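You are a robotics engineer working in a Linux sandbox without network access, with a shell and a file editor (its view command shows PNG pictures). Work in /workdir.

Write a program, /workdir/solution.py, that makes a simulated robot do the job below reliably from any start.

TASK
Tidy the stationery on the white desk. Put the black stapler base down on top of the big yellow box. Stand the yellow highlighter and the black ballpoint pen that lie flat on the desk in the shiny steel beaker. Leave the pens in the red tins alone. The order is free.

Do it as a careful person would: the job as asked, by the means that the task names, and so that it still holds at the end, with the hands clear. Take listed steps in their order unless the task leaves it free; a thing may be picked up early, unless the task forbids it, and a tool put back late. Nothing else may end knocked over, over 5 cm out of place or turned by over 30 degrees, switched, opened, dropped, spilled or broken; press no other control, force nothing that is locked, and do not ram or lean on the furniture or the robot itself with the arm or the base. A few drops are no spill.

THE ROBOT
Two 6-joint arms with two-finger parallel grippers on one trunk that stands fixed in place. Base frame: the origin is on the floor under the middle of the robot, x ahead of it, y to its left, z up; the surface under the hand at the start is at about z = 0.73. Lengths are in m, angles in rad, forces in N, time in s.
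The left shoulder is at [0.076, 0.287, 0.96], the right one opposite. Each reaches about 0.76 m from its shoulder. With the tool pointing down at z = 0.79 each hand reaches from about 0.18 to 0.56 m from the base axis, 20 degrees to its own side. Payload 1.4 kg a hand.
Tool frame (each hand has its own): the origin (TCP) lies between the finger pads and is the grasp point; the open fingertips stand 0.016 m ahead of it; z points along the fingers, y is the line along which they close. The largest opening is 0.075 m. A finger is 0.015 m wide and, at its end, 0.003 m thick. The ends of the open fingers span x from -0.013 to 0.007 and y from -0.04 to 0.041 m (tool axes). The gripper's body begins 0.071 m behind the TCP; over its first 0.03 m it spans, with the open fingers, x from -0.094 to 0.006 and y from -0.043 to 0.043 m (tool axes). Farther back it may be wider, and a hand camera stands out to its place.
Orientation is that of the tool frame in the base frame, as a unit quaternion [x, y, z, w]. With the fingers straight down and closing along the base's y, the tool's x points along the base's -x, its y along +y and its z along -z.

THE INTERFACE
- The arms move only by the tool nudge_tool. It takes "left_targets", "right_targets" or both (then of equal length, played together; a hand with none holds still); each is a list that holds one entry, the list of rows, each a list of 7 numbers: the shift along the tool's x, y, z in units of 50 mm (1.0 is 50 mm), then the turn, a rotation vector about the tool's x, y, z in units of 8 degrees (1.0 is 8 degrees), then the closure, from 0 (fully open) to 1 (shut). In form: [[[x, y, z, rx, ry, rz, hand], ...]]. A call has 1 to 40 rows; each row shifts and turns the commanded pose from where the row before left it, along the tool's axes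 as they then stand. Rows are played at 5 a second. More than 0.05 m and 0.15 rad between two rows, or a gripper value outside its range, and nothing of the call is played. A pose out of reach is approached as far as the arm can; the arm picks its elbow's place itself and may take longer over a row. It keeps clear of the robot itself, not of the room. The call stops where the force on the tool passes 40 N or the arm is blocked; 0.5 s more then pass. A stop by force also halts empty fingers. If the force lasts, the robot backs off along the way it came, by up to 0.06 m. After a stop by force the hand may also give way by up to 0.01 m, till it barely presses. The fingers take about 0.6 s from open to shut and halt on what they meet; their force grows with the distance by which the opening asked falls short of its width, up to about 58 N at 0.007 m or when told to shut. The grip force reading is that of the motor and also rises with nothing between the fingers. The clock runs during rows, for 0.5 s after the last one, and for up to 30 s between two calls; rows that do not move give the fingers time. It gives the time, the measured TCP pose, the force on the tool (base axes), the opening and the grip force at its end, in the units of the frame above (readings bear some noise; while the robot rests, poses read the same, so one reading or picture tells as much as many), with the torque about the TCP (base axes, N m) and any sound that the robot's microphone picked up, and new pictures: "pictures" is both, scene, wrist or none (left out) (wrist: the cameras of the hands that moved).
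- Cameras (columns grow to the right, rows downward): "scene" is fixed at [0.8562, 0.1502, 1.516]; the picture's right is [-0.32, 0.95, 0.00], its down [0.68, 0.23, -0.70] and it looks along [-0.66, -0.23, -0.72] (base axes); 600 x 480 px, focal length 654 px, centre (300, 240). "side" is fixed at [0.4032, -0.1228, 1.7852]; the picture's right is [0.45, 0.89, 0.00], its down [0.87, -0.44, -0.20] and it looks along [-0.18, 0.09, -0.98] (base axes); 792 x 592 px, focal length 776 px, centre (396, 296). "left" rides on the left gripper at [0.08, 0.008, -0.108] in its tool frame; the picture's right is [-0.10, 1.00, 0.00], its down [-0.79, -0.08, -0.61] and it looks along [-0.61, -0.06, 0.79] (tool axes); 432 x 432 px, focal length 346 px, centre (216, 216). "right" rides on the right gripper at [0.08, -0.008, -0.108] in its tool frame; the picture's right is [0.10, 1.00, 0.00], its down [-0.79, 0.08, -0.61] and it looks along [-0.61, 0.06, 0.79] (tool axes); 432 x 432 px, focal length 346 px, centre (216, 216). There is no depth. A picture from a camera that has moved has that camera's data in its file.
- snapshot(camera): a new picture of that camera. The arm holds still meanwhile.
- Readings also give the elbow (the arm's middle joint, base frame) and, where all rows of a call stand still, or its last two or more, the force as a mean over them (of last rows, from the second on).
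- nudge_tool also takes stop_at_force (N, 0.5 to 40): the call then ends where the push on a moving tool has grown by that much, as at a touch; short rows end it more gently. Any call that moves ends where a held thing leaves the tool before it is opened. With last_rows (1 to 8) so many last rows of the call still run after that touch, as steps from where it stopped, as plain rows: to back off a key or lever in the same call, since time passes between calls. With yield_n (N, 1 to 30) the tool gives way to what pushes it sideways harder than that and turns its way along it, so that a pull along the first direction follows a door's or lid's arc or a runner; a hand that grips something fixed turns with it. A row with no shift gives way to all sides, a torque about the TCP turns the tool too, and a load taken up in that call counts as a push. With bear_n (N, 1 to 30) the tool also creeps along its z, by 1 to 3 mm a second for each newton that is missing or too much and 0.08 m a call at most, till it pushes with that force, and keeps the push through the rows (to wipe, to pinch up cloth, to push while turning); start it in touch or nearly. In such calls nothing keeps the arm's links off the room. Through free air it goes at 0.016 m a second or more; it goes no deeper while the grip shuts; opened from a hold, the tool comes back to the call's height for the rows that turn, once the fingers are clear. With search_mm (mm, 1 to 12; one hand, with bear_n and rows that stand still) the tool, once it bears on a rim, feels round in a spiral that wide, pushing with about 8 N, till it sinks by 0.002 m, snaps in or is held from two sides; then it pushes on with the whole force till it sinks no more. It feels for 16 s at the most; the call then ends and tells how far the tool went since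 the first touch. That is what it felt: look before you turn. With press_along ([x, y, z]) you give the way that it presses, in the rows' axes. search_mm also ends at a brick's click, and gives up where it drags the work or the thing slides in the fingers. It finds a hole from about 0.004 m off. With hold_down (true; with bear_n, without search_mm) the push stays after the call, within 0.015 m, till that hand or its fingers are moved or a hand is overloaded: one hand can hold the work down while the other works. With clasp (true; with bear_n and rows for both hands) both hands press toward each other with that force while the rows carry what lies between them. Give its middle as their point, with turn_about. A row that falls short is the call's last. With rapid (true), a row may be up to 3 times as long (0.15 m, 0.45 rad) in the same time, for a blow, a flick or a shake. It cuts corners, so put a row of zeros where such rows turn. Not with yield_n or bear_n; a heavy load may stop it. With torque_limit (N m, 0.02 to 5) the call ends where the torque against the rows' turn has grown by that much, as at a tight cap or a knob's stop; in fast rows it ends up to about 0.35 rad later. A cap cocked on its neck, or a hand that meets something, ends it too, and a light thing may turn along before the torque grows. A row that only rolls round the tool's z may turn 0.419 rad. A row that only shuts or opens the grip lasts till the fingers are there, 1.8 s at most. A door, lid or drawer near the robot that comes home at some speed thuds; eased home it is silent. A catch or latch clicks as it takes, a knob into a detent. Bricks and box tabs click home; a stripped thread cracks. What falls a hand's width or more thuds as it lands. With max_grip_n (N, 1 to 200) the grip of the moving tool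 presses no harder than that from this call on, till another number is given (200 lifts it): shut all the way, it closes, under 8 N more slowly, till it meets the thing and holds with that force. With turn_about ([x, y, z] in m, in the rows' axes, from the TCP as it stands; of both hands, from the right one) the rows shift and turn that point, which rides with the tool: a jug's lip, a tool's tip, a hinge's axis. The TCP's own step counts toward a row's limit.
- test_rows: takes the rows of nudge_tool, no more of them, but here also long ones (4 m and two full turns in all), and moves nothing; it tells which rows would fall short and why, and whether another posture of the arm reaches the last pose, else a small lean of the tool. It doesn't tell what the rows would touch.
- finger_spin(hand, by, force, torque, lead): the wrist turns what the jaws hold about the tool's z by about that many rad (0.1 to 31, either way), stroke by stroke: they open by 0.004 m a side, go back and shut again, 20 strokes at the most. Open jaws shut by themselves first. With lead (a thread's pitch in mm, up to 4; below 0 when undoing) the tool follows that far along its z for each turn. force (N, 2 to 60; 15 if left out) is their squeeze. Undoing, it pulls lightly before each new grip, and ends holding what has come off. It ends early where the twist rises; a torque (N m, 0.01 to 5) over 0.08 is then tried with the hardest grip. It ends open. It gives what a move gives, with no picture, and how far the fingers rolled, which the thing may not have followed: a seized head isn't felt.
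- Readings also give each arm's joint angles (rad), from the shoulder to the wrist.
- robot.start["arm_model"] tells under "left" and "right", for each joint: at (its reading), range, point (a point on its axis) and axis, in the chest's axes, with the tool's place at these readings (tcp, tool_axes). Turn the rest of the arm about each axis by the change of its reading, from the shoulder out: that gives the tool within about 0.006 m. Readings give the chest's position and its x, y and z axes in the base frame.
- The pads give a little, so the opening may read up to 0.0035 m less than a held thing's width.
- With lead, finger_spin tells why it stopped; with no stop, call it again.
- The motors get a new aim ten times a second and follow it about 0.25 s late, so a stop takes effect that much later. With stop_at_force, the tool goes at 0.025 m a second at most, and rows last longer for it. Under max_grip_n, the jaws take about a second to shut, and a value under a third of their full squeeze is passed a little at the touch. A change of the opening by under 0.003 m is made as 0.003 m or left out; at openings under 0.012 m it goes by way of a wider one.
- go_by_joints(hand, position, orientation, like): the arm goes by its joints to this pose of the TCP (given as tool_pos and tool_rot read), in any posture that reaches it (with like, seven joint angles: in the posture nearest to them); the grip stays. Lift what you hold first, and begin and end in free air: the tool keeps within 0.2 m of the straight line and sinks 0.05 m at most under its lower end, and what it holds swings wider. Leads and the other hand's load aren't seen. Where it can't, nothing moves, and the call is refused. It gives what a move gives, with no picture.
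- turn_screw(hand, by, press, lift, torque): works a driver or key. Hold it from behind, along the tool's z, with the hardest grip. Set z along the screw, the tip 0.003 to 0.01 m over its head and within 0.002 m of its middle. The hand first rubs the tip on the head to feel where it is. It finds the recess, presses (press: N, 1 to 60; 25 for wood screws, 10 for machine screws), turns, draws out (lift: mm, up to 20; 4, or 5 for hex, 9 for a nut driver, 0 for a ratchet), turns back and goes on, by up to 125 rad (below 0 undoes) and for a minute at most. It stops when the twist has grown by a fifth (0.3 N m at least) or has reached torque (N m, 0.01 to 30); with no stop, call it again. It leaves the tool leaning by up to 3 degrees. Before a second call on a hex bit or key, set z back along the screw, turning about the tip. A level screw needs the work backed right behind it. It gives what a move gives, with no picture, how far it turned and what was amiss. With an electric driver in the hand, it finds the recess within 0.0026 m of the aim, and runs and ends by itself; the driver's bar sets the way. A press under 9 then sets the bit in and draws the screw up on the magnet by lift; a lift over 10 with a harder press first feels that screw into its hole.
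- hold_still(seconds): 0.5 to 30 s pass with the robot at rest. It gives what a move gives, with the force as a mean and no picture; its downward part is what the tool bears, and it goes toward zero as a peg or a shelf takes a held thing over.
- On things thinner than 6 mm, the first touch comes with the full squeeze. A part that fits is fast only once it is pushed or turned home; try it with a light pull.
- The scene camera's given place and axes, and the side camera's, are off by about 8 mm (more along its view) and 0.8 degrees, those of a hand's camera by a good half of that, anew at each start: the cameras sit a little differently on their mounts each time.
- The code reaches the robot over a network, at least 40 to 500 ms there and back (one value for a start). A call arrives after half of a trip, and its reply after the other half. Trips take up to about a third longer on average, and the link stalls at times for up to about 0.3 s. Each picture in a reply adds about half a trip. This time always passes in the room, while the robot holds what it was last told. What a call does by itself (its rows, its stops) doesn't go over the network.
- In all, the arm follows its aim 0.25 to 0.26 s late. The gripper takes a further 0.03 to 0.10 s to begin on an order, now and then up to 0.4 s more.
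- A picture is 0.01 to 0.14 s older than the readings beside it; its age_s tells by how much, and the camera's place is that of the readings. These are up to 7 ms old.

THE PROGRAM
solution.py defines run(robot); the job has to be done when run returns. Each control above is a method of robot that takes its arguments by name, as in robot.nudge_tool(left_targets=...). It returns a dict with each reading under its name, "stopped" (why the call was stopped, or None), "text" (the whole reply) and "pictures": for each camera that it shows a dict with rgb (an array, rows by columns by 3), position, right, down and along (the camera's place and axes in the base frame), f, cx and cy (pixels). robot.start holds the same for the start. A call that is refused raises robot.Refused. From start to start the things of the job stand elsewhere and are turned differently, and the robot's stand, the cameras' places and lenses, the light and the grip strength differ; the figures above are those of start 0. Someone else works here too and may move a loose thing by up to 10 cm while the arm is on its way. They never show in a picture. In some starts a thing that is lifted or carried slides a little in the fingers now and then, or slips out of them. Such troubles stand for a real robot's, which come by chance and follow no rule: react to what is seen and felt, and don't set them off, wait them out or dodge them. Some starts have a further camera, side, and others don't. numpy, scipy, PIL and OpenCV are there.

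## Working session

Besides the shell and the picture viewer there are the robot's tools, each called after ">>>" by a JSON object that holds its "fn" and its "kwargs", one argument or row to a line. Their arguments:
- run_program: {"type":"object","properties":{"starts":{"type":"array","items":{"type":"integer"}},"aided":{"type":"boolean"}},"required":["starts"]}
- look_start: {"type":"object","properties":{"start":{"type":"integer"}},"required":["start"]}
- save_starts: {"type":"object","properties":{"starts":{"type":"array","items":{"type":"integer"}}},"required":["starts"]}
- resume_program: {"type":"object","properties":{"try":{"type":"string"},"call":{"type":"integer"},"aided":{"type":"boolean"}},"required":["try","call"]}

Start 0 reads:
time_s: 0.0
left_tool_pos: [0.2494, 0.1098, 1.0316]
left_tool_rot: [0.0, 1.0, -0.003, -0.003]
left_ft_force: [0.3, 0.8, -0.2]
left_moment: [0.01, 0.01, -0.01]
left_width: 0.0749
left_grasp_force: 0.0
left_joint angles: [0.679, 0.129, 0.0, 1.484, 1.529, 1.564, 0.679]
left_elbow: [0.102, 0.266, 1.2221]
right_tool_pos: [0.248, -0.1149, 1.0318]
right_tool_rot: [-0.001, 1.0, 0.0, 0.002]
right_ft_force: [-0.5, -0.4, 1.2]
right_moment: [-0.02, -0.01, 0.02]
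right_width: 0.0749
right_grasp_force: 0.0
right_joint angles: [0.675, 0.11, 0.0, 1.503, 1.525, 1.573, 0.672]
right_elbow: [0.098, -0.2689, 1.2219]
chest position: [0.0002, -0.0001, 0.96]
chest axes: [[1.0, -0.0002, 0.0], [0.0002, 1.0, 0.0], [0.0, 0.0, 1.0]]
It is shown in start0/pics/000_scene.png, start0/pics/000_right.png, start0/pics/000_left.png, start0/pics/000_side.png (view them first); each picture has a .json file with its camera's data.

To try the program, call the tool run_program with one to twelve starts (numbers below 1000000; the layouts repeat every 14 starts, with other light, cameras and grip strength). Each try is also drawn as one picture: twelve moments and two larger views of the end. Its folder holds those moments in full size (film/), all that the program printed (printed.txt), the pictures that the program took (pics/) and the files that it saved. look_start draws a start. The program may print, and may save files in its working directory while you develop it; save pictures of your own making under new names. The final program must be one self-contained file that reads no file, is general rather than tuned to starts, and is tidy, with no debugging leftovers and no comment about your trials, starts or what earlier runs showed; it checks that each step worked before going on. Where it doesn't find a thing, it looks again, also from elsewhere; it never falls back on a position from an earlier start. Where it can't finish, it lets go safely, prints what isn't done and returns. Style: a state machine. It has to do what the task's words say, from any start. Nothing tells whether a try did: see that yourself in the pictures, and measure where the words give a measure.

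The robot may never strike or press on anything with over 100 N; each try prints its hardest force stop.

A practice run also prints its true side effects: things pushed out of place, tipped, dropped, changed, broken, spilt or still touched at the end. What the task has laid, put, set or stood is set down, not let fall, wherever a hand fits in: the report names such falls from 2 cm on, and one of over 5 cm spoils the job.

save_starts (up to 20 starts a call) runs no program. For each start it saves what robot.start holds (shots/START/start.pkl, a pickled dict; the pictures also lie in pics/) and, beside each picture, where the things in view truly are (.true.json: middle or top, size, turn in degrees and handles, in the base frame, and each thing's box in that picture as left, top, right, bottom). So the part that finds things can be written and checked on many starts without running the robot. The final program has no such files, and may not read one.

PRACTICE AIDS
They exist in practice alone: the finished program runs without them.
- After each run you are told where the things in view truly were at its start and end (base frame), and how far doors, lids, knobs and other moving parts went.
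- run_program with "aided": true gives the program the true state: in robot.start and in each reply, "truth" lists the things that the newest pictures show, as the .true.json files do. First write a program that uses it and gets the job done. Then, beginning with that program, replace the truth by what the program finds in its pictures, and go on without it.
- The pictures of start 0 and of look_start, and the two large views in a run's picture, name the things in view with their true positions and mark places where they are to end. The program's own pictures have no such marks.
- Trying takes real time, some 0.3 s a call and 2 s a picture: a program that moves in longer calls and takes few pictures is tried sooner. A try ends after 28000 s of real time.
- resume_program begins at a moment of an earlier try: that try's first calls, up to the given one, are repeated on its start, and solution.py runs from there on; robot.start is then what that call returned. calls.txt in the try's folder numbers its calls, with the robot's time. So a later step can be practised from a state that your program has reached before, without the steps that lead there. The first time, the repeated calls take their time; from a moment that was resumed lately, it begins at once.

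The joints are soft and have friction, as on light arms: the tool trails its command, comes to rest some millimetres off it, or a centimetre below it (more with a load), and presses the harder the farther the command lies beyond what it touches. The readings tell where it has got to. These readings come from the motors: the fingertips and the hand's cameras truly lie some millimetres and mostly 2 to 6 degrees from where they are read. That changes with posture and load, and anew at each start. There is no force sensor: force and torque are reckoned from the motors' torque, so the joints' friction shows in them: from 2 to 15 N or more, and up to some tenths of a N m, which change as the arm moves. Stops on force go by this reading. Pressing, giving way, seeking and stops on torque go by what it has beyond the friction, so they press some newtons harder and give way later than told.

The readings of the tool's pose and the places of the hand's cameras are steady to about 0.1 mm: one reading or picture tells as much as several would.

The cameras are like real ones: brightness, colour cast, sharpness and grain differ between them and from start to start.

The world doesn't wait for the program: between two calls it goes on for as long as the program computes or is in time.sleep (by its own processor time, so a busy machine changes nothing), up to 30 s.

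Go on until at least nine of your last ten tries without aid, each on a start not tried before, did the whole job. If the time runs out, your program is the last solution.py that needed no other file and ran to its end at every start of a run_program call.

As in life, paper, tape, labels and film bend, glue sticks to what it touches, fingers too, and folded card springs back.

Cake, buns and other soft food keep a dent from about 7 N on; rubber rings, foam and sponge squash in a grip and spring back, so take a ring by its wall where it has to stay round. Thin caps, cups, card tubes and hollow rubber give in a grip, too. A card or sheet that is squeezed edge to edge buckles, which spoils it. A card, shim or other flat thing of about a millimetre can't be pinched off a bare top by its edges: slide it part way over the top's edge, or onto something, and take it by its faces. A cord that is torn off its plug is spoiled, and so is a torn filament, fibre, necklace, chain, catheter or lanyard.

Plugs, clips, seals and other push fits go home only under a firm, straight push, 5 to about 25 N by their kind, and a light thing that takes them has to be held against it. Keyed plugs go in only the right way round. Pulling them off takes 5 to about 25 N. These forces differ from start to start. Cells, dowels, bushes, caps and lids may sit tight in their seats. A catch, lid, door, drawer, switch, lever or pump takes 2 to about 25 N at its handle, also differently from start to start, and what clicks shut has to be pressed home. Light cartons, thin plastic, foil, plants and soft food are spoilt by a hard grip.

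```bash
cd /workdir && ls -laR . | head -50 && cat start0/pics/*.json && nproc && free -g && python3 -c "import numpy, scipy, cv2, PIL, sys; print(sys.version, numpy.__version__, scipy.__version__, cv2.__version__, PIL.__version__)"; pip list 2>/dev/null
```

```text
.:
total 16
drwxr-xr-x  4 agent agent 4096 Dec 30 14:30 .
drwxr-xr-x 22 root  root  4096 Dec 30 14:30 ..
drwxr-xr-x  2 agent agent 4096 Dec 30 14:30 pics
drwxr-xr-x  3 agent agent 4096 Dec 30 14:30 start0

./pics:
total 8
drwxr-xr-x 2 agent agent 4096 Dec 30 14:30 .
drwxr-xr-x 4 agent agent 4096 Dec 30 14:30 ..

./start0:
total 12
drwxr-xr-x 3 agent agent 4096 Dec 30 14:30 .
drwxr-xr-x 4 agent agent 4096 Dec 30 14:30 ..
drwxr-xr-x 2 agent agent 4096 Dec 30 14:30 pics

./start0/pics:
total 1656
drwxr-xr-x 2 agent agent   4096 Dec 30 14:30 .
drwxr-xr-x 3 agent agent   4096 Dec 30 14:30 ..
-rw-r--r-- 1 agent agent    199 Jan  1  1970 000_left.json
-rw-r--r-- 1 agent agent 294309 Jan  1  1970 000_left.png
-rw-r--r-- 1 agent agent    196 Jan  1  1970 000_right.json
-rw-r--r-- 1 agent agent 281594 Jan  1  1970 000_right.png
-rw-r--r-- 1 agent agent    195 Jan  1  1970 000_scene.json
-rw-r--r-- 1 agent agent 481865 Jan  1  1970 000_scene.png
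-rw-r--r-- 1 agent agent    196 Jan  1  1970 000_side.json
-rw-r--r-- 1 agent agent 608752 Jan  1  1970 000_side.png
{"position": [0.1699, 0.1179, 1.1406], "right": [0.0974, 0.9952, -0.0036], "down": [0.7893, -0.075, 0.6093], "along": [0.6061, -0.0621, -0.7929], "f": 345.8, "cx": 216.0, "cy": 216.0, "age_s": 0.036}{"position": [0.1677, -0.1227, 1.1398], "right": [-0.1003, 0.995, 0.0017], "down": [0.7841, 0.078, 0.6157], "along": [0.6125, 0.0631, -0.788], "f": 345.8, "cx": 216.0, "cy": 216.0, "age_s": 0.018}{"position": [0.8562, 0.1502, 1.516], "right": [-0.324, 0.946, 0.0], "down": [0.6791, 0.2326, -0.6962], "along": [-0.6587, -0.2256, -0.7178], "f": 653.5, "cx": 300.0, "cy": 240.0, "age_s": 0.105}{"position": [0.4032, -0.1228, 1.7852], "right": [0.452, 0.892, 0.0], "down": [0.8737, -0.4428, -0.2014], "along": [-0.1797, 0.0911, -0.9795], "f": 775.9, "cx": 396.0, "cy": 296.0, "age_s": 0.116}2
               total        used        free      shared  buff/cache   available
Mem:               3           0           3           0           0           3
Swap:              0           0           0
3.13.15 (main, Aug  5 2026, 12:25:43) [GCC 15.3.0] 2.3.5 1.16.1 4.12.0 12.3.0
```

View /workdir/start0/pics/000_scene.png

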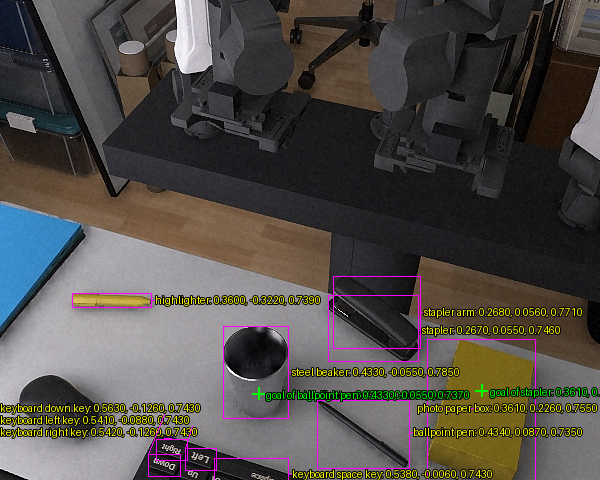

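View /workdir/start0/pics/000_side.png

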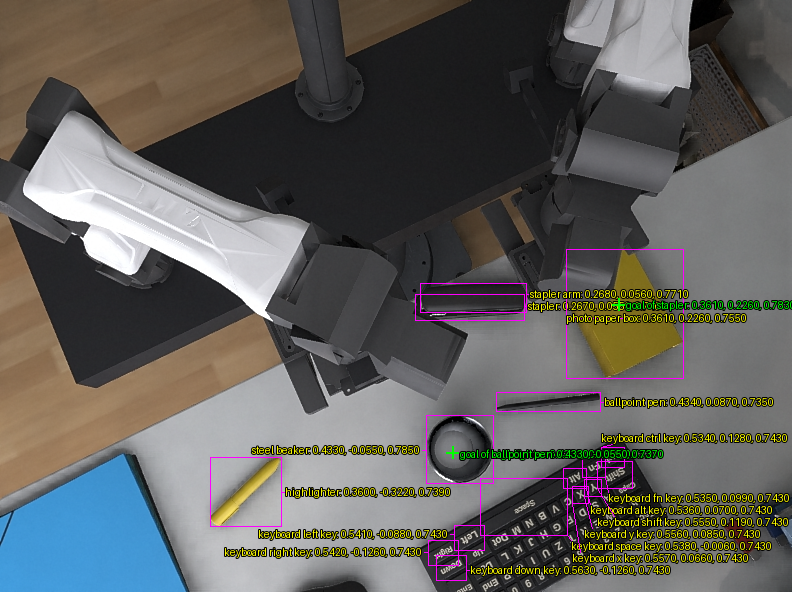

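View /workdir/start0/pics/000_left.png

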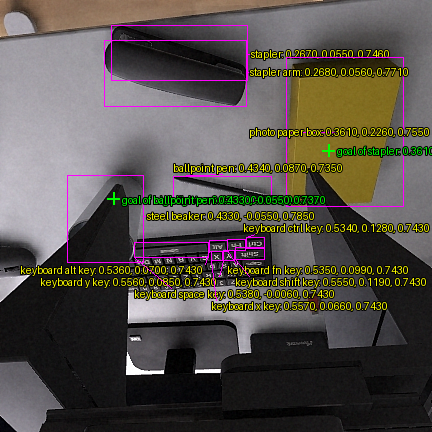

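View /workdir/start0/pics/000_right.png

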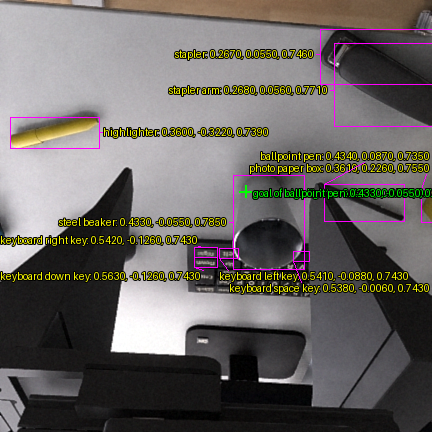

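>>> {"fn": "save_starts", "kwargs": {
  "starts": [0,1,2,3,4,5,6,7,8,9,10,11,12,13,14,15,16,17,18,19]
}}

```text
shots/0: start.pkl, pics/000_scene.true.json, pics/000_right.true.json, pics/000_left.true.json, pics/000_side.true.json
shots/1: start.pkl, pics/000_scene.true.json, pics/000_right.true.json, pics/000_left.true.json, pics/000_side.true.json
shots/2: start.pkl, pics/000_scene.true.json, pics/000_right.true.json, pics/000_left.true.json, pics/000_side.true.json
shots/3: start.pkl, pics/000_scene.true.json, pics/000_right.true.json, pics/000_left.true.json, pics/000_side.true.json
shots/4: start.pkl, pics/000_scene.true.json, pics/000_right.true.json, pics/000_left.true.json, pics/000_side.true.json
shots/5: start.pkl, pics/000_scene.true.json, pics/000_right.true.json, pics/000_left.true.json, pics/000_side.true.json
shots/6: start.pkl, pics/000_scene.true.json, pics/000_right.true.json, pics/000_left.true.json, pics/000_side.true.json
shots/7: start.pkl, pics/000_scene.true.json, pics/000_right.true.json, pics/000_left.true.json, pics/000_side.true.json
shots/8: start.pkl, pics/000_scene.true.json, pics/000_right.true.json, pics/000_left.true.json, pics/000_side.true.json
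shots/9: start.pkl, pics/000_scene.true.json, pics/000_right.true.json, pics/000_left.true.json, pics/000_side.true.json
shots/10: start.pkl, pics/000_scene.true.json, pics/000_right.true.json, pics/000_left.true.json, pics/000_side.true.json
shots/11: start.pkl, pics/000_scene.true.json, pics/000_right.true.json, pics/000_left.true.json, pics/000_side.true.json
shots/12: start.pkl, pics/000_scene.true.json, pics/000_right.true.json, pics/000_left.true.json, pics/000_side.true.json
shots/13: start.pkl, pics/000_scene.true.json, pics/000_right.true.json, pics/000_left.true.json, pics/000_side.true.json
shots/14: start.pkl, pics/000_scene.true.json, pics/000_right.true.json, pics/000_left.true.json, pics/000_side.true.json
shots/15: start.pkl, pics/000_scene.true.json, pics/000_right.true.json, pics/000_left.true.json, pics/000_side.true.json
shots/16: start.pkl, pics/000_scene.true.json, pics/000_right.true.json, pics/000_left.true.json, pics/000_side.true.json
shots/17: start.pkl, pics/000_scene.true.json, pics/000_right.true.json, pics/000_left.true.json, pics/000_side.true.json
shots/18: start.pkl, pics/000_scene.true.json, pics/000_right.true.json, pics/000_left.true.json, pics/000_side.true.json
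shots/19: start.pkl, pics/000_scene.true.json, pics/000_right.true.json, pics/000_left.true.json, pics/000_side.true.json
```

```bash
cd /workdir && ls shots/1 shots/1/pics && cat shots/0/pics/000_scene.true.json && python3 -c "
import pickle, pprint
s=pickle.load(open('shots/0/start.pkl','rb'))
for k,v in s.items():
    if k=='pictures':
        for c,p in v.items(): print(c,{a:(b.shape if a=='rgb' else b) for a,b in p.items()})
    else: print(k, repr(v))
"
```

```text
shots/1:
pics
start.pkl

shots/1/pics:
000_left.json
000_left.png
000_left.true.json
000_right.json
000_right.png
000_right.true.json
000_scene.json
000_scene.png
000_scene.true.json
000_side.json
000_side.png
000_side.true.json
{"time_s": 0.0, "things": [{"name": "stapler", "centre": [0.267, 0.055, 0.746], "size": [0.15, 0.038, 0.032], "yaw": 68.0, "tilt": 0, "foot_top_z": [0.73, 0.762], "box": [328, 295, 418, 361]}, {"name": "photo paper box", "centre": [0.361, 0.226, 0.755], "size": [0.16, 0.1, 0.05], "yaw": -1.0, "tilt": 0, "foot_top_z": [0.73, 0.78], "box": [427, 339, 535, 480]}, {"name": "highlighter", "centre": [0.36, -0.322, 0.739], "size": [0.115, 0.016, 0.018], "yaw": -72.0, "tilt": 0, "foot_top_z": [0.73, 0.748], "box": [72, 293, 151, 307]}, {"name": "steel beaker", "centre": [0.433, -0.055, 0.785], "size": [0.08, 0.076, 0.11], "yaw": -66.0, "tilt": 0, "foot_top_z": [0.73, 0.84], "box": [223, 326, 288, 418]}, {"name": "ballpoint pen", "centre": [0.434, 0.087, 0.735], "size": [0.14, 0.009, 0.01], "yaw": 71.0, "tilt": 0, "foot_top_z": [0.73, 0.74], "box": [317, 400, 409, 468]}, {"name": "stapler arm", "centre": [0.268, 0.056, 0.771], "handles": [[0.252, 0.018, 0.786]], "moves": "turns", "axis": [0.93, -0.38, 0.0], "pivot": [0.289, 0.11, 0.754], "now": -0.0, "shut_open": [0.0, 9.0], "box": [333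, 276, 420, 348]}, {"name": "keyboard ctrl key", "centre": [0.534, 0.128, 0.743], "handles": [[0.534, 0.128, 0.745]], "moves": "slides", "axis": [0.0, 0.0, -1.0], "now": -0.0, "shut_open": [0.0, 0.003]}, {"name": "keyboard fn key", "centre": [0.535, 0.099, 0.743], "handles": [[0.535, 0.099, 0.745]], "moves": "slides", "axis": [0.0, 0.0, -1.0], "now": -0.0, "shut_open": [0.0, 0.003]}, {"name": "keyboard alt key", "centre": [0.536, 0.07, 0.743], "handles": [[0.536, 0.07, 0.745]], "moves": "slides", "axis": [0.0, 0.0, -1.0], "now": -0.0, "shut_open": [0.0, 0.003]}, {"name": "keyboard right key", "centre": [0.542, -0.126, 0.743], "handles": [[0.542, -0.126, 0.745]], "moves": "slides", "axis": [0.0, 0.0, -1.0], "now": -0.0, "shut_open": [0.0, 0.003], "box": [156, 439, 187, 460]}, {"name": "keyboard left key", "centre": [0.541, -0.088, 0.743], "handles": [[0.541, -0.088, 0.745]], "moves": "slides", "axis": [0.0, 0.0, -1.0], "now": -0.0, "shut_open": [0.0, 0.003], "box": [185, 448, 216, 470]}, {"name": "keyboard shift key", "centre": [0.555, 0.119, 0.743], "handles": [[0.555, 0.119, 0.745]], "moves": "slides", "axis": [0.0, 0.0, -1.0], "now": -0.0, "shut_open": [0.0, 0.003]}, {"name": "keyboard y key", "centre": [0.556, 0.085, 0.743], "handles": [[0.556, 0.085, 0.745]], "moves": "slides", "axis": [0.0, 0.0, -1.0], "now": -0.0, "shut_open": [0.0, 0.003]}, {"name": "keyboard space key", "centre": [0.538, -0.006, 0.743], "handles": [[0.538, -0.006, 0.745]], "moves": "slides", "axis": [0.0, 0.0, -1.0], "now": -0.0, "shut_open": [0.0, 0.003], "box": [214, 458, 288, 480]}, {"name": "keyboard x key", "centre": [0.557, 0.066, 0.743], "handles": [[0.557, 0.066, 0.745]], "moves": "slides", "axis": [0.0, 0.0, -1.0], "now": -0.0, "shut_open": [0.0, 0.003]}, {"name": "keyboard down key", "centre":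 [0.563, -0.126, 0.743], "handles": [[0.563, -0.126, 0.745]], "moves": "slides", "axis": [0.0, 0.0, -1.0], "now": -0.0, "shut_open": [0.0, 0.003], "box": [148, 454, 180, 476]}]}stopped None
text 'time_s: 0.0\nleft_tool_pos: [0.2494, 0.1098, 1.0316]\nleft_tool_rot: [0.0, 1.0, -0.003, -0.003]\nleft_ft_force: [0.3, 0.8, -0.2]\nleft_moment: [0.01, 0.01, -0.01]\nleft_width: 0.0749\nleft_grasp_force: 0.0\nleft_joint angles: [0.679, 0.129, 0.0, 1.484, 1.529, 1.564, 0.679]\nleft_elbow: [0.102, 0.266, 1.2221]\nright_tool_pos: [0.248, -0.1149, 1.0318]\nright_tool_rot: [-0.001, 1.0, 0.0, 0.002]\nright_ft_force: [-0.5, -0.4, 1.2]\nright_moment: [-0.02, -0.01, 0.02]\nright_width: 0.0749\nright_grasp_force: 0.0\nright_joint angles: [0.675, 0.11, 0.0, 1.503, 1.525, 1.573, 0.672]\nright_elbow: [0.098, -0.2689, 1.2219]\nchest position: [0.0002, -0.0001, 0.96]\nchest axes: [[1.0, -0.0002, 0.0], [0.0002, 1.0, 0.0], [0.0, 0.0, 1.0]]'
time_s 0.0
left_tool_pos [0.2494, 0.1098, 1.0316]
left_tool_rot [0.0, 1.0, -0.003, -0.003]
left_ft_force [0.3, 0.8, -0.2]
left_moment [0.01, 0.01, -0.01]
left_width 0.0749
left_grasp_force 0.0
left_joint angles [0.679, 0.129, 0.0, 1.484, 1.529, 1.564, 0.679]
left_elbow [0.102, 0.266, 1.2221]
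right_tool_pos [0.248, -0.1149, 1.0318]
right_tool_rot [-0.001, 1.0, 0.0, 0.002]
right_ft_force [-0.5, -0.4, 1.2]
right_moment [-0.02, -0.01, 0.02]
right_width 0.0749
right_grasp_force 0.0
right_joint angles [0.675, 0.11, 0.0, 1.503, 1.525, 1.573, 0.672]
right_elbow [0.098, -0.2689, 1.2219]
chest position [0.0002, -0.0001, 0.96]
chest axes [[1.0, -0.0002, 0.0], [0.0002, 1.0, 0.0], [0.0, 0.0, 1.0]]
scene {'position': array([0.8562, 0.1502, 1.516 ]), 'right': array([-0.324,  0.946,  0.   ]), 'down': array([ 0.6791,  0.2326, -0.6962]), 'along': array([-0.6587, -0.2256, -0.7178]), 'f': 653.5, 'cx': 300.0, 'cy': 240.0, 'age_s': 0.105, 'rgb': (480, 600, 3)}
right {'position': array([ 0.1677, -0.1227,  1.1398]), 'right': array([-0.1003,  0.995 ,  0.0017]), 'down': array([0.7841, 0.078 , 0.6157]), 'along': array([ 0.6125,  0.0631, -0.788 ]), 'f': 345.8, 'cx': 216.0, 'cy': 216.0, 'age_s': 0.018, 'rgb': (432, 432, 3)}
left {'position': array([0.1699, 0.1179, 1.1406]), 'right': array([ 0.0974,  0.9952, -0.0036]), 'down': array([ 0.7893, -0.075 ,  0.6093]), 'along': array([ 0.6061, -0.0621, -0.7929]), 'f': 345.8, 'cx': 216.0, 'cy': 216.0, 'age_s': 0.036, 'rgb': (432, 432, 3)}
side {'position': array([ 0.4032, -0.1228,  1.7852]), 'right': array([0.452, 0.892, 0.   ]), 'down': array([ 0.8737, -0.4428, -0.2014]), 'along': array([-0.1797,  0.0911, -0.9795]), 'f': 775.9, 'cx': 396.0, 'cy': 296.0, 'age_s': 0.116, 'rgb': (592, 792, 3)}
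arm_model {'left': {'at': [0.67981, 0.12846, 0.0, 1.48423, 1.52943, 1.56434, 0.67981], 'range': [[-2.58309, 3.01942], [-1.53589, 2.05949], [0.0, 0.0], [0.03491, 3.05433], [-1.53589, 1.53589], [0.03491, 3.10669], [-2.05949, 2.05949]], 'point': [[0.06, 0.3, -0.0409], [0.0755, 0.2874, 0.0], [0.0755, 0.2874, 0.0], [0.1018, 0.2662, 0.2618], [0.2942, 0.1107, 0.3115], [0.3249, 0.0859, 0.2375], [0.294, 0.1106, 0.2022]], 'axis': [[0.0, 0.0, -1.0], [0.6286, 0.7777, 0.0], [0.0, 0.0, 0.0], [0.6286, 0.7777, 0.0], [0.6286, 0.7777, 0.0], [0.7777, -0.6286, -0.0006], [0.0045, 0.0047, 1.0]], 'slides': [False, False, False, False, False, False, False], 'tcp': [0.2494, 0.11, 0.0714], 'tool_axes': [[-1.0, 0.0, 0.0045], [0.0, 1.0, -0.0047], [-0.0045, -0.0047, -1.0]]}, 'right': {'at': [0.67509, 0.10978, 0.0, 1.50238, 1.52612, 1.57272, 0.67248], 'range': [[-2.58309, 3.01942], [-1.53589, 2.05949], [0.0, 0.0], [0.03491, 3.05433], [-1.53589, 1.53589], [0.03491, 3.10669], [-2.05949, 2.05949]], 'point': [[0.06, -0.3, -0.0409], [0.0756, -0.2875, 0.0], [0.0756, -0.2875, 0.0], [0.0982, -0.2694, 0.2624], [0.2912, -0.1148, 0.3122], [0.3222, -0.09, 0.2384], [0.2915, -0.1147, 0.2029]], 'axis': [[0.0, 0.0, 1.0], [-0.625, 0.7806, 0.0], [0.0, 0.0, 0.0], [-0.625, 0.7806, 0.0], [-0.625, 0.7806, 0.0], [-0.7806, -0.625, -0.0033], [0.0037, 0.0006, -1.0]], 'slides': [False, False, False, False, False, False, False], 'tcp': [0.248, -0.1147, 0.0718], 'tool_axes': [[-1.0, -0.0027, -0.0037], [-0.0027, 1.0, 0.0006], [0.0037, 0.0006, -1.0]]}}
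```

```bash
cd /workdir && mkdir -p tools view && cat > tools/summ.py <<'E'
import pickle, json, glob, numpy as np, sys
for s in sorted(int(d.split('/')[1]) for d in glob.glob('shots/*')):
    st=pickle.load(open(f'shots/{s}/start.pkl','rb'))
    things={}
    for f in glob.glob(f'shots/{s}/pics/*.true.json'):
        for t in json.load(open(f))['things']:
            things[t['name']]=t
    print('==',s,list(st['pictures']), 'L',st['left_tool_pos'],'R',st['right_tool_pos'],st['chest position'])
    for c in ('scene','side'):
        if c in st['pictures']:
            p=st['pictures'][c]; print('   cam',c,p['position'],p['along'],p['f'],p['rgb'].shape)
    for n,t in things.items():
        if 'key' in n and 'space' not in n: continue
        print('   ',n,t['centre'],t.get('size'),t.get('yaw'),t.get('tilt'),t.get('foot_top_z'))
E
python3 tools/summ.py
```

```text
== 0 ['scene', 'right', 'left', 'side'] L [0.2494, 0.1098, 1.0316] R [0.248, -0.1149, 1.0318] [0.0002, -0.0001, 0.96]
   cam scene [0.8562 0.1502 1.516 ] [-0.6587 -0.2256 -0.7178] 653.5 (480, 600, 3)
   cam side [ 0.4032 -0.1228  1.7852] [-0.1797  0.0911 -0.9795] 775.9 (592, 792, 3)
    stapler [0.267, 0.055, 0.746] [0.15, 0.038, 0.032] 68.0 0 [0.73, 0.762]
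    photo paper box [0.361, 0.226, 0.755] [0.16, 0.1, 0.05] -1.0 0 [0.73, 0.78]
    highlighter [0.36, -0.322, 0.739] [0.115, 0.016, 0.018] -72.0 0 [0.73, 0.748]
    steel beaker [0.433, -0.055, 0.785] [0.08, 0.076, 0.11] -66.0 0 [0.73, 0.84]
    ballpoint pen [0.434, 0.087, 0.735] [0.14, 0.009, 0.01] 71.0 0 [0.73, 0.74]
    stapler arm [0.268, 0.056, 0.771] None None None None
    keyboard space key [0.538, -0.006, 0.743] None None None None
== 1 ['scene', 'right', 'left', 'side'] L [0.2941, 0.1547, 1.0304] R [0.2511, -0.1084, 1.0313] [0.0001, 0.0002, 0.96]
   cam scene [ 0.8127 -0.6125  1.4194] [-0.4843  0.6156 -0.6217] 585.9 (480, 600, 3)
   cam side [ 0.6028 -0.0843  1.8106] [-0.279   0.1282 -0.9517] 745.8 (592, 792, 3)
    stapler [0.329, 0.046, 0.746] [0.15, 0.038, 0.032] -53.0 0 [0.73, 0.762]
    photo paper box [0.378, 0.226, 0.755] [0.16, 0.1, 0.05] -121.0 0 [0.73, 0.78]
    highlighter [0.396, -0.266, 0.739] [0.115, 0.016, 0.018] -36.0 0 [0.73, 0.748]
    steel beaker [0.488, -0.092, 0.785] [0.08, 0.076, 0.11] -35.0 0 [0.73, 0.84]
    ballpoint pen [0.575, 0.305, 0.735] [0.14, 0.009, 0.01] 3.0 0 [0.73, 0.74]
    stapler arm [0.33, 0.045, 0.771] None None None None
    keyboard space key [0.588, -0.006, 0.743] None None None None
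== 2 ['scene', 'right', 'left', 'side'] L [0.2493, 0.1142, 1.0312] R [0.2528, -0.1001, 1.0313] [0.0, -0.0, 0.9601]
   cam scene [ 0.8745 -0.4247  1.401 ] [-0.6105  0.4771 -0.6323] 623.5 (480, 600, 3)
   cam side [0.5455 0.0757 1.7537] [-0.1469 -0.0542 -0.9877] 813.3 (592, 792, 3)
    stapler [0.522, 0.042, 0.746] [0.15, 0.038, 0.032] -86.0 0 [0.73, 0.762]
    photo paper box [0.46, 0.27, 0.755] [0.16, 0.1, 0.05] -32.0 0 [0.73, 0.78]
    highlighter [0.382, -0.228, 0.739] [0.115, 0.016, 0.018] -58.0 0 [0.73, 0.748]
    steel beaker [0.508, -0.117, 0.785] [0.08, 0.076, 0.11] 60.0 0 [0.73, 0.84]
    ballpoint pen [0.582, 0.141, 0.735] [0.14, 0.009, 0.01] -95.0 0 [0.73, 0.74]
    stapler arm [0.522, 0.04, 0.771] None None None None
== 3 ['scene', 'right', 'left', 'side'] L [0.3157, 0.2354, 1.0308] R [0.3975, -0.2997, 0.8844] [0.0001, 0.0, 0.96]
   cam scene [ 0.8932 -0.2609  1.5437] [-0.5823  0.326  -0.7448] 566.3 (480, 600, 3)
   cam side [0.5703 0.2534 1.7411] [-0.2365 -0.2235 -0.9456] 606.1 (592, 792, 3)
    stapler [0.381, 0.132, 0.746] [0.15, 0.038, 0.032] 106.0 0 [0.73, 0.762]
    photo paper box [0.38, 0.31, 0.755] [0.16, 0.1, 0.05] 158.0 0 [0.73, 0.78]
    highlighter [0.428, -0.22, 0.739] [0.115, 0.016, 0.018] 44.0 0 [0.73, 0.748]
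    steel beaker [0.496, -0.048, 0.785] [0.08, 0.076, 0.11] -92.0 0 [0.73, 0.84]
    ballpoint pen [0.607, 0.25, 0.735] [0.14, 0.009, 0.01] 115.0 0 [0.73, 0.74]
    computer mouse [0.59, -0.29, 0.749] [0.063, 0.112, 0.038] -10.0 0 [0.73, 0.768]
    stapler arm [0.381, 0.133, 0.771] None None None None
    document folder [0.45, -0.548, 0.733] [0.215, 0.3, 0.007] -91.0 0 [0.73, 0.737]
    sticky note pad [0.55, -0.55, 0.755] [0.076, 0.076, 0.008] -65.0 0 [0.751, 0.759]
== 4 ['scene', 'right', 'left', 'side'] L [0.2737, 0.1908, 1.031] R [0.3971, -0.3007, 0.885] [-0.0, 0.0001, 0.9601]
   cam scene [0.6218 0.6797 1.5199] [-0.3454 -0.6392 -0.6871] 505.0 (480, 600, 3)
   cam side [0.8038 0.0269 2.1059] [-0.3564  0.0074 -0.9343] 813.3 (592, 792, 3)
    stapler [0.321, 0.123, 0.746] [0.15, 0.038, 0.032] 141.0 0 [0.73, 0.762]
    photo paper box [0.303, 0.31, 0.755] [0.16, 0.1, 0.05] 107.0 0 [0.73, 0.78]
    highlighter [0.298, -0.256, 0.739] [0.115, 0.016, 0.018] 166.0 0 [0.73, 0.748]
    steel beaker [0.414, -0.131, 0.785] [0.08, 0.076, 0.11] -177.0 0 [0.73, 0.84]
    ballpoint pen [0.558, 0.281, 0.735] [0.14, 0.009, 0.01] -19.0 0 [0.73, 0.74]
    computer mouse [0.54, -0.24, 0.749] [0.063, 0.112, 0.038] -10.0 0 [0.73, 0.768]
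    document folder [0.4, -0.498, 0.733] [0.215, 0.3, 0.007] -91.0 0 [0.73, 0.737]
    sticky note pad [0.5, -0.5, 0.755] [0.076, 0.076, 0.008] -65.0 0 [0.751, 0.759]
    stapler arm [0.32, 0.124, 0.771] None None None None
    lid [0.68, -0.335, 0.833] [0.022, 0.022, 0.016] -90.0 0 [0.825, 0.841]
    glue bottle [0.68, -0.335, 0.784] [0.034, 0.034, 0.108] -90.0 0 [0.73, 0.838]
    pencil [0.699, -0.378, 0.819] [0.008, 0.007, 0.17] 94.0 6 [0.734, 0.904]
== 5 ['scene', 'right', 'left', 'side'] L [0.2818, 0.1775, 1.0318] R [0.3982, -0.2997, 0.8845] [0.0, 0.0, 0.96]
   cam scene [ 0.6585 -0.3926  1.5664] [-0.3733  0.5166 -0.7706] 645.5 (480, 600, 3)
   cam side [ 0.1136 -0.2624  2.0847] [ 0.1048  0.2287 -0.9678] 813.3 (592, 792, 3)
    stapler [0.313, 0.046, 0.746] [0.15, 0.038, 0.032] 34.0 0 [0.73, 0.762]
    photo paper box [0.311, 0.275, 0.755] [0.16, 0.1, 0.05] 173.0 0 [0.73, 0.78]
    highlighter [0.408, -0.151, 0.739] [0.115, 0.016, 0.018] 60.0 0 [0.73, 0.748]
    steel beaker [0.452, -0.035, 0.785] [0.08, 0.076, 0.11] 108.0 0 [0.73, 0.84]
    ballpoint pen [0.475, 0.228, 0.735] [0.14, 0.009, 0.01] -107.0 0 [0.73, 0.74]
    computer mouse [0.54, -0.24, 0.749] [0.063, 0.112, 0.038] -10.0 0 [0.73, 0.768]
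    document folder [0.4, -0.498, 0.733] [0.215, 0.3, 0.007] -91.0 0 [0.73, 0.737]
    sticky note pad [0.5, -0.5, 0.755] [0.076, 0.076, 0.008] -65.0 0 [0.751, 0.759]
    lid [0.68, -0.335, 0.833] [0.022, 0.022, 0.016] -90.0 0 [0.825, 0.841]
    stapler arm [0.314, 0.047, 0.771] None None None None
    glue bottle [0.68, -0.335, 0.784] [0.034, 0.034, 0.108] -90.0 0 [0.73, 0.838]
    pencil [0.699, -0.378, 0.819] [0.008, 0.007, 0.17] 94.0 6 [0.734, 0.904]
== 6 ['scene', 'right', 'left', 'side'] L [0.2505, 0.1065, 1.0319] R [0.2526, -0.1019, 1.0303] [0.0, 0.0, 0.9599]
   cam scene [0.7894 0.5881 1.4781] [-0.5131 -0.5287 -0.6762] 572.1 (480, 600, 3)
   cam side [0.5231 0.0859 1.8188] [-0.2013 -0.0721 -0.9769] 686.0 (592, 792, 3)
    stapler [0.291, -0.051, 0.746] [0.15, 0.038, 0.032] 77.0 0 [0.73, 0.762]
    photo paper box [0.321, 0.302, 0.755] [0.16, 0.1, 0.05] 75.0 0 [0.73, 0.78]
    highlighter [0.318, -0.304, 0.739] [0.115, 0.016, 0.018] -172.0 0 [0.73, 0.748]
    steel beaker [0.448, -0.052, 0.785] [0.08, 0.076, 0.11] 31.0 0 [0.73, 0.84]
    ballpoint pen [0.571, 0.235, 0.735] [0.14, 0.009, 0.01] 137.0 0 [0.73, 0.74]
    stapler arm [0.291, -0.05, 0.771] None None None None
    keyboard space key [0.538, -0.006, 0.743] None None None None
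== 7 ['scene', 'right', 'left', 'side'] L [0.2914, 0.1581, 1.0301] R [0.3979, -0.2995, 0.8843] [0.0001, -0.0002, 0.9599]
   cam scene [ 0.8084 -0.4323  1.4422] [-0.5216  0.5    -0.6914] 549.2 (480, 600, 3)
   cam side [0.2323 0.202  1.8067] [ 0.0437 -0.1865 -0.9815] 632.1 (592, 792, 3)
    stapler [0.308, -0.041, 0.746] [0.15, 0.038, 0.032] -180.0 0 [0.73, 0.762]
    photo paper box [0.309, 0.314, 0.755] [0.16, 0.1, 0.05] 12.0 0 [0.73, 0.78]
    highlighter [0.42, -0.24, 0.739] [0.115, 0.016, 0.018] -150.0 0 [0.73, 0.748]
    steel beaker [0.444, -0.04, 0.785] [0.08, 0.076, 0.11] -11.0 0 [0.73, 0.84]
    ballpoint pen [0.457, 0.241, 0.735] [0.14, 0.009, 0.01] -75.0 0 [0.73, 0.74]
    computer mouse [0.54, -0.24, 0.749] [0.063, 0.112, 0.038] -10.0 0 [0.73, 0.768]
    document folder [0.4, -0.498, 0.733] [0.215, 0.3, 0.007] -91.0 0 [0.73, 0.737]
    sticky note pad [0.5, -0.5, 0.755] [0.076, 0.076, 0.008] -65.0 0 [0.751, 0.759]
    lid [0.68, -0.335, 0.833] [0.022, 0.022, 0.016] -90.0 0 [0.825, 0.841]
    stapler arm [0.307, -0.041, 0.771] None None None None
    glue bottle [0.68, -0.335, 0.784] [0.034, 0.034, 0.108] -90.0 0 [0.73, 0.838]
    pencil [0.699, -0.378, 0.819] [0.008, 0.007, 0.17] 94.0 6 [0.734, 0.904]
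== 8 ['scene', 'right', 'left', 'side'] L [0.3012, 0.2545, 1.0312] R [0.3977, -0.3007, 0.8842] [-0.0002, -0.0, 0.96]
   cam scene [0.8188 0.342  1.6645] [-0.4635 -0.274  -0.8426] 516.3 (480, 600, 3)
   cam side [ 0.2803 -0.2056  1.8236] [ 0.0191  0.2906 -0.9567] 700.5 (592, 792, 3)
    stapler [0.305, 0.027, 0.746] [0.15, 0.038, 0.032] -85.0 0 [0.73, 0.762]
    photo paper box [0.392, 0.31, 0.755] [0.16, 0.1, 0.05] -104.0 0 [0.73, 0.78]
    highlighter [0.393, -0.232, 0.739] [0.115, 0.016, 0.018] 171.0 0 [0.73, 0.748]
    steel beaker [0.486, 0.002, 0.785] [0.08, 0.076, 0.11] -6.0 0 [0.73, 0.84]
    ballpoint pen [0.571, 0.345, 0.735] [0.14, 0.009, 0.01] -74.0 0 [0.73, 0.74]
    computer mouse [0.59, -0.24, 0.749] [0.063, 0.112, 0.038] -10.0 0 [0.73, 0.768]
    document folder [0.45, -0.498, 0.733] [0.215, 0.3, 0.007] -91.0 0 [0.73, 0.737]
    sticky note pad [0.55, -0.5, 0.755] [0.076, 0.076, 0.008] -65.0 0 [0.751, 0.759]
    lid [0.73, -0.335, 0.833] [0.022, 0.022, 0.016] -90.0 0 [0.825, 0.841]
    stapler arm [0.305, 0.026, 0.771] None None None None
    glue bottle [0.73, -0.335, 0.784] [0.034, 0.034, 0.108] -90.0 0 [0.73, 0.838]
== 9 ['scene', 'right', 'left', 'side'] L [0.256, 0.1029, 1.031] R [0.245, -0.1223, 1.0313] [-0.0001, -0.0, 0.9597]
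   cam scene [0.5695 0.4305 1.6377] [-0.3054 -0.4338 -0.8477] 473.9 (480, 600, 3)
   cam side [ 0.563  -0.1952  2.132 ] [-0.1837  0.1545 -0.9708] 813.3 (592, 792, 3)
    stapler [0.433, 0.023, 0.746] [0.15, 0.038, 0.032] -94.0 0 [0.73, 0.762]
    photo paper box [0.351, 0.195, 0.755] [0.16, 0.1, 0.05] 176.0 0 [0.73, 0.78]
    highlighter [0.407, -0.29, 0.739] [0.115, 0.016, 0.018] 44.0 0 [0.73, 0.748]
    steel beaker [0.427, -0.158, 0.785] [0.08, 0.076, 0.11] -28.0 0 [0.73, 0.84]
    ballpoint pen [0.562, 0.228, 0.735] [0.14, 0.009, 0.01] 20.0 0 [0.73, 0.74]
    stapler arm [0.433, 0.022, 0.771] None None None None
== 10 ['scene', 'right', 'left', 'side'] L [0.2964, 0.1554, 1.0304] R [0.2564, -0.0942, 1.0299] [0.0, 0.0, 0.9601]
   cam scene [ 0.3585 -0.6375  1.4376] [-0.0634  0.7297 -0.6808] 582.2 (480, 600, 3)
   cam side [ 0.5918 -0.0033  2.1123] [-0.2123  0.0261 -0.9769] 813.3 (592, 792, 3)
    stapler [0.361, 0.018, 0.746] [0.15, 0.038, 0.032] 27.0 0 [0.73, 0.762]
    photo paper box [0.358, 0.238, 0.755] [0.16, 0.1, 0.05] 78.0 0 [0.73, 0.78]
    highlighter [0.469, -0.218, 0.739] [0.115, 0.016, 0.018] 20.0 0 [0.73, 0.748]
    steel beaker [0.374, -0.109, 0.785] [0.08, 0.076, 0.11] -133.0 0 [0.73, 0.84]
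    ballpoint pen [0.572, 0.257, 0.735] [0.14, 0.009, 0.01] -118.0 0 [0.73, 0.74]
    stapler arm [0.362, 0.019, 0.771] None None None None
    keyboard space key [0.588, -0.006, 0.743] None None None None
== 11 ['scene', 'right', 'left', 'side'] L [0.246, 0.121, 1.0311] R [0.398, -0.2994, 0.8843] [0.0, 0.0001, 0.9601]
   cam scene [0.7498 0.6196 1.858 ] [-0.3748 -0.4547 -0.808 ] 659.4 (480, 600, 3)
   cam side [0.5687 0.07   2.0901] [-0.2412 -0.0199 -0.9703] 813.3 (592, 792, 3)
    stapler [0.325, -0.016, 0.746] [0.15, 0.038, 0.032] -123.0 0 [0.73, 0.762]
    photo paper box [0.317, 0.296, 0.755] [0.16, 0.1, 0.05] 155.0 0 [0.73, 0.78]
    highlighter [0.38, -0.21, 0.739] [0.115, 0.016, 0.018] -173.0 0 [0.73, 0.748]
    steel beaker [0.442, -0.085, 0.785] [0.08, 0.076, 0.11] 88.0 0 [0.73, 0.84]
    ballpoint pen [0.482, 0.227, 0.735] [0.14, 0.009, 0.01] -98.0 0 [0.73, 0.74]
    computer mouse [0.54, -0.29, 0.749] [0.063, 0.112, 0.038] -10.0 0 [0.73, 0.768]
    document folder [0.4, -0.548, 0.733] [0.215, 0.3, 0.007] -91.0 0 [0.73, 0.737]
    lid [0.68, -0.385, 0.833] [0.022, 0.022, 0.016] -90.0 0 [0.825, 0.841]
    sticky note pad [0.5, -0.55, 0.755] [0.076, 0.076, 0.008] -65.0 0 [0.751, 0.759]
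== 12 ['scene', 'right', 'left', 'side'] L [0.2756, 0.1906, 1.0312] R [0.3941, -0.2992, 0.8842] [-0.0, -0.0001, 0.96]
   cam scene [ 0.8605 -0.1263  1.5943] [-0.5857  0.1948 -0.7868] 659.4 (480, 600, 3)
   cam side [ 0.2913 -0.2448  1.7735] [-0.0014  0.3103 -0.9506] 813.3 (592, 792, 3)
    stapler [0.305, -0.008, 0.746] [0.15, 0.038, 0.032] -2.0 0 [0.73, 0.762]
    photo paper box [0.351, 0.248, 0.755] [0.16, 0.1, 0.05] 31.0 0 [0.73, 0.78]
    highlighter [0.422, -0.176, 0.739] [0.115, 0.016, 0.018] -2.0 0 [0.73, 0.748]
    steel beaker [0.453, -0.032, 0.785] [0.08, 0.076, 0.11] 178.0 0 [0.73, 0.84]
    ballpoint pen [0.523, 0.243, 0.735] [0.14, 0.009, 0.01] -94.0 0 [0.73, 0.74]
    computer mouse [0.54, -0.29, 0.749] [0.063, 0.112, 0.038] -10.0 0 [0.73, 0.768]
    document folder [0.4, -0.548, 0.733] [0.215, 0.3, 0.007] -91.0 0 [0.73, 0.737]
    glue bottle [0.68, -0.385, 0.784] [0.034, 0.034, 0.108] -90.0 0 [0.73, 0.838]
== 13 ['scene', 'right', 'left', 'side'] L [0.2478, 0.1172, 1.0313] R [0.3978, -0.2998, 0.8842] [-0.0001, 0.0001, 0.9599]
   cam scene [0.4963 0.6135 1.535 ] [-0.1442 -0.6336 -0.7601] 505.5 (480, 600, 3)
   cam side [0.5518 0.0177 1.7635] [-0.1957  0.0342 -0.9801] 751.6 (592, 792, 3)
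    stapler [0.354, 0.05, 0.746] [0.15, 0.038, 0.032] -16.0 0 [0.73, 0.762]
    photo paper box [0.433, 0.305, 0.755] [0.16, 0.1, 0.05] -15.0 0 [0.73, 0.78]
    highlighter [0.39, -0.184, 0.739] [0.115, 0.016, 0.018] -116.0 0 [0.73, 0.748]
    steel beaker [0.451, -0.066, 0.785] [0.08, 0.076, 0.11] -78.0 0 [0.73, 0.84]
    ballpoint pen [0.62, 0.187, 0.735] [0.14, 0.009, 0.01] 176.0 0 [0.73, 0.74]
    computer mouse [0.59, -0.29, 0.749] [0.063, 0.112, 0.038] -10.0 0 [0.73, 0.768]
    stapler arm [0.355, 0.05, 0.771] None None None None
    document folder [0.45, -0.548, 0.733] [0.215, 0.3, 0.007] -91.0 0 [0.73, 0.737]
    sticky note pad [0.55, -0.55, 0.755] [0.076, 0.076, 0.008] -65.0 0 [0.751, 0.759]
== 14 ['scene', 'right', 'left', 'side'] L [0.292, 0.1614, 1.031] R [0.2508, -0.1084, 1.0319] [0.0001, -0.0, 0.9601]
   cam scene [ 0.7561 -0.1498  1.6297] [-0.56    0.1264 -0.8188] 649.2 (480, 600, 3)
   cam side [-0.0047  0.1356  1.7395] [ 0.3366 -0.1683 -0.9265] 744.5 (592, 792, 3)
    stapler [0.267, 0.055, 0.746] [0.15, 0.038, 0.032] 68.0 0 [0.73, 0.762]
    photo paper box [0.361, 0.226, 0.755] [0.16, 0.1, 0.05] -1.0 0 [0.73, 0.78]
    highlighter [0.36, -0.322, 0.739] [0.115, 0.016, 0.018] -72.0 0 [0.73, 0.748]
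    steel beaker [0.433, -0.055, 0.785] [0.08, 0.076, 0.11] -66.0 0 [0.73, 0.84]
    ballpoint pen [0.434, 0.087, 0.735] [0.14, 0.009, 0.01] 71.0 0 [0.73, 0.74]
    stapler arm [0.268, 0.056, 0.771] None None None None
== 15 ['scene', 'right', 'left', 'side'] L [0.2448, 0.1174, 1.0317] R [0.3975, -0.301, 0.8846] [-0.0002, 0.0001, 0.9601]
   cam scene [0.756  0.539  1.5576] [-0.4202 -0.4844 -0.7673] 469.0 (480, 600, 3)
   cam side [0.4104 0.4981 2.095 ] [-0.0586 -0.366  -0.9288] 813.3 (592, 792, 3)
    stapler [0.329, 0.046, 0.746] [0.15, 0.038, 0.032] -53.0 0 [0.73, 0.762]
    photo paper box [0.378, 0.226, 0.755] [0.16, 0.1, 0.05] -121.0 0 [0.73, 0.78]
    highlighter [0.396, -0.266, 0.739] [0.115, 0.016, 0.018] -36.0 0 [0.73, 0.748]
    steel beaker [0.488, -0.092, 0.785] [0.08, 0.076, 0.11] -35.0 0 [0.73, 0.84]
    ballpoint pen [0.575, 0.305, 0.735] [0.14, 0.009, 0.01] 3.0 0 [0.73, 0.74]
    computer mouse [0.59, -0.29, 0.749] [0.063, 0.112, 0.038] -10.0 0 [0.73, 0.768]
    stapler arm [0.33, 0.045, 0.771] None None None None
    document folder [0.45, -0.548, 0.733] [0.215, 0.3, 0.007] -91.0 0 [0.73, 0.737]
    sticky note pad [0.55, -0.55, 0.755] [0.076, 0.076, 0.008] -65.0 0 [0.751, 0.759]
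== 16 ['scene', 'right', 'left', 'side'] L [0.2517, 0.1037, 1.0313] R [0.2448, -0.1191, 1.032] [0.0, 0.0001, 0.96]
   cam scene [ 0.9103 -0.2111  1.5136] [-0.6246  0.2529 -0.7388] 657.0 (480, 600, 3)
   cam side [0.4361 0.245  1.7451] [-0.0921 -0.2583 -0.9617] 635.6 (592, 792, 3)
    stapler [0.522, 0.042, 0.746] [0.15, 0.038, 0.032] -86.0 0 [0.73, 0.762]
    photo paper box [0.46, 0.27, 0.755] [0.16, 0.1, 0.05] -32.0 0 [0.73, 0.78]
    highlighter [0.382, -0.228, 0.739] [0.115, 0.016, 0.018] -58.0 0 [0.73, 0.748]
    steel beaker [0.508, -0.117, 0.785] [0.08, 0.076, 0.11] 61.0 0 [0.73, 0.84]
    ballpoint pen [0.582, 0.141, 0.735] [0.14, 0.009, 0.01] -95.0 0 [0.73, 0.74]
    stapler arm [0.522, 0.041, 0.771] None None None None
== 17 ['scene', 'right', 'left', 'side'] L [0.3221, 0.2266, 1.0304] R [0.3976, -0.3008, 0.8845] [0.0002, -0.0001, 0.9602]
   cam scene [0.7383 0.5911 1.4777] [-0.4538 -0.5452 -0.7049] 483.9 (480, 600, 3)
   cam side [ 0.6221 -0.1011  1.7428] [-0.3208  0.1614 -0.9333] 748.1 (592, 792, 3)
    stapler [0.381, 0.132, 0.746] [0.15, 0.038, 0.032] 106.0 0 [0.73, 0.762]
    photo paper box [0.38, 0.31, 0.755] [0.16, 0.1, 0.05] 158.0 0 [0.73, 0.78]
    highlighter [0.428, -0.22, 0.739] [0.115, 0.016, 0.018] 44.0 0 [0.73, 0.748]
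    steel beaker [0.496, -0.048, 0.785] [0.08, 0.076, 0.11] -92.0 0 [0.73, 0.84]
    ballpoint pen [0.607, 0.25, 0.735] [0.14, 0.009, 0.01] 115.0 0 [0.73, 0.74]
    computer mouse [0.59, -0.29, 0.749] [0.063, 0.112, 0.038] -10.0 0 [0.73, 0.768]
    stapler arm [0.381, 0.133, 0.771] None None None None
    document folder [0.45, -0.548, 0.733] [0.215, 0.3, 0.007] -91.0 0 [0.73, 0.737]
    sticky note pad [0.55, -0.55, 0.755] [0.076, 0.076, 0.008] -65.0 0 [0.751, 0.759]
== 18 ['scene', 'right', 'left', 'side'] L [0.3172, 0.2339, 1.0309] R [0.3969, -0.2994, 0.8845] [-0.0, -0.0, 0.9599]
   cam scene [0.6049 0.745  1.4497] [-0.3092 -0.7276 -0.6124] 527.3 (480, 600, 3)
   cam side [ 0.5012 -0.2134  1.7916] [-0.1841  0.2907 -0.9389] 700.3 (592, 792, 3)
    stapler [0.321, 0.123, 0.746] [0.15, 0.038, 0.032] 141.0 0 [0.73, 0.762]
    photo paper box [0.303, 0.31, 0.755] [0.16, 0.1, 0.05] 107.0 0 [0.73, 0.78]
    highlighter [0.298, -0.256, 0.739] [0.115, 0.016, 0.018] 166.0 0 [0.73, 0.748]
    steel beaker [0.414, -0.131, 0.785] [0.08, 0.076, 0.11] -177.0 0 [0.73, 0.84]
    ballpoint pen [0.558, 0.281, 0.735] [0.14, 0.009, 0.01] -19.0 0 [0.73, 0.74]
    computer mouse [0.54, -0.24, 0.749] [0.063, 0.112, 0.038] -10.0 0 [0.73, 0.768]
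    document folder [0.4, -0.498, 0.733] [0.215, 0.3, 0.007] -91.0 0 [0.73, 0.737]
    sticky note pad [0.5, -0.5, 0.755] [0.076, 0.076, 0.008] -65.0 0 [0.751, 0.759]
    stapler arm [0.32, 0.124, 0.771] None None None None
    lid [0.68, -0.335, 0.833] [0.022, 0.022, 0.016] -90.0 0 [0.825, 0.841]
    glue bottle [0.68, -0.335, 0.784] [0.034, 0.034, 0.108] -90.0 0 [0.73, 0.838]
    pencil [0.699, -0.378, 0.819] [0.008, 0.007, 0.17] 94.0 6 [0.734, 0.904]
== 19 ['scene', 'right', 'left', 'side'] L [0.2887, 0.1695, 1.032] R [0.3981, -0.2997, 0.8844] [0.0, 0.0001, 0.9599]
   cam scene [0.5353 0.6638 1.4055] [-0.2641 -0.7217 -0.6398] 510.5 (480, 600, 3)
   cam side [0.3634 0.1649 1.7639] [-0.0572 -0.1609 -0.9853] 723.6 (592, 792, 3)
    stapler [0.313, 0.046, 0.746] [0.15, 0.038, 0.032] 34.0 0 [0.73, 0.762]
    photo paper box [0.311, 0.275, 0.755] [0.16, 0.1, 0.05] 173.0 0 [0.73, 0.78]
    highlighter [0.408, -0.151, 0.739] [0.115, 0.016, 0.018] 60.0 0 [0.73, 0.748]
    steel beaker [0.452, -0.035, 0.785] [0.08, 0.076, 0.11] 108.0 0 [0.73, 0.84]
    ballpoint pen [0.475, 0.228, 0.735] [0.14, 0.009, 0.01] -107.0 0 [0.73, 0.74]
    computer mouse [0.54, -0.24, 0.749] [0.063, 0.112, 0.038] -10.0 0 [0.73, 0.768]
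    document folder [0.4, -0.498, 0.733] [0.215, 0.3, 0.007] -91.0 0 [0.73, 0.737]
    sticky note pad [0.5, -0.5, 0.755] [0.076, 0.076, 0.008] -65.0 0 [0.751, 0.759]
    lid [0.68, -0.335, 0.833] [0.022, 0.022, 0.016] -90.0 0 [0.825, 0.841]
    stapler arm [0.314, 0.047, 0.771] None None None None
    glue bottle [0.68, -0.335, 0.784] [0.034, 0.034, 0.108] -90.0 0 [0.73, 0.838]
    pencil [0.699, -0.378, 0.819] [0.008, 0.007, 0.17] 94.0 6 [0.734, 0.904]
```

```bash
cd /workdir && cat > tools/mont.py <<'E'
import pickle, sys, numpy as np, cv2
def mont(ims, cols, scale=1.0):
    h=max(i.shape[0] for i in ims); w=max(i.shape[1] for i in ims)
    rows=(len(ims)+cols-1)//cols
    M=np.zeros((rows*h,cols*w,3),np.uint8)
    for k,i in enumerate(ims):
        M[k//cols*h:k//cols*h+i.shape[0],k%cols*w:k%cols*w+i.shape[1]]=i
    if scale!=1: M=cv2.resize(M,None,fx=scale,fy=scale,interpolation=cv2.INTER_AREA)
    return M
if __name__=='__main__':
    cam=sys.argv[1]; out=sys.argv[2]; cols=int(sys.argv[3]); scale=float(sys.argv[4])
    ims=[]
    for s in sys.argv[5:]:
        st=pickle.load(open(f'shots/{s}/start.pkl','rb'))
        if cam not in st['pictures']: continue
        im=st['pictures'][cam]['rgb'][:,:,::-1].copy()
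        cv2.putText(im,s,(5,25),0,0.9,(0,255,0),2)
        ims.append(im)
    cv2.imwrite(out,mont(ims,cols,scale))
E
python3 tools/mont.py scene view/a.png 3 1 0 1 2 3 4 5 6 7 8; python3 tools/mont.py scene view/b.png 3 1 9 10 11 12 13 14 15 16 17
```

```text
(no output)
```

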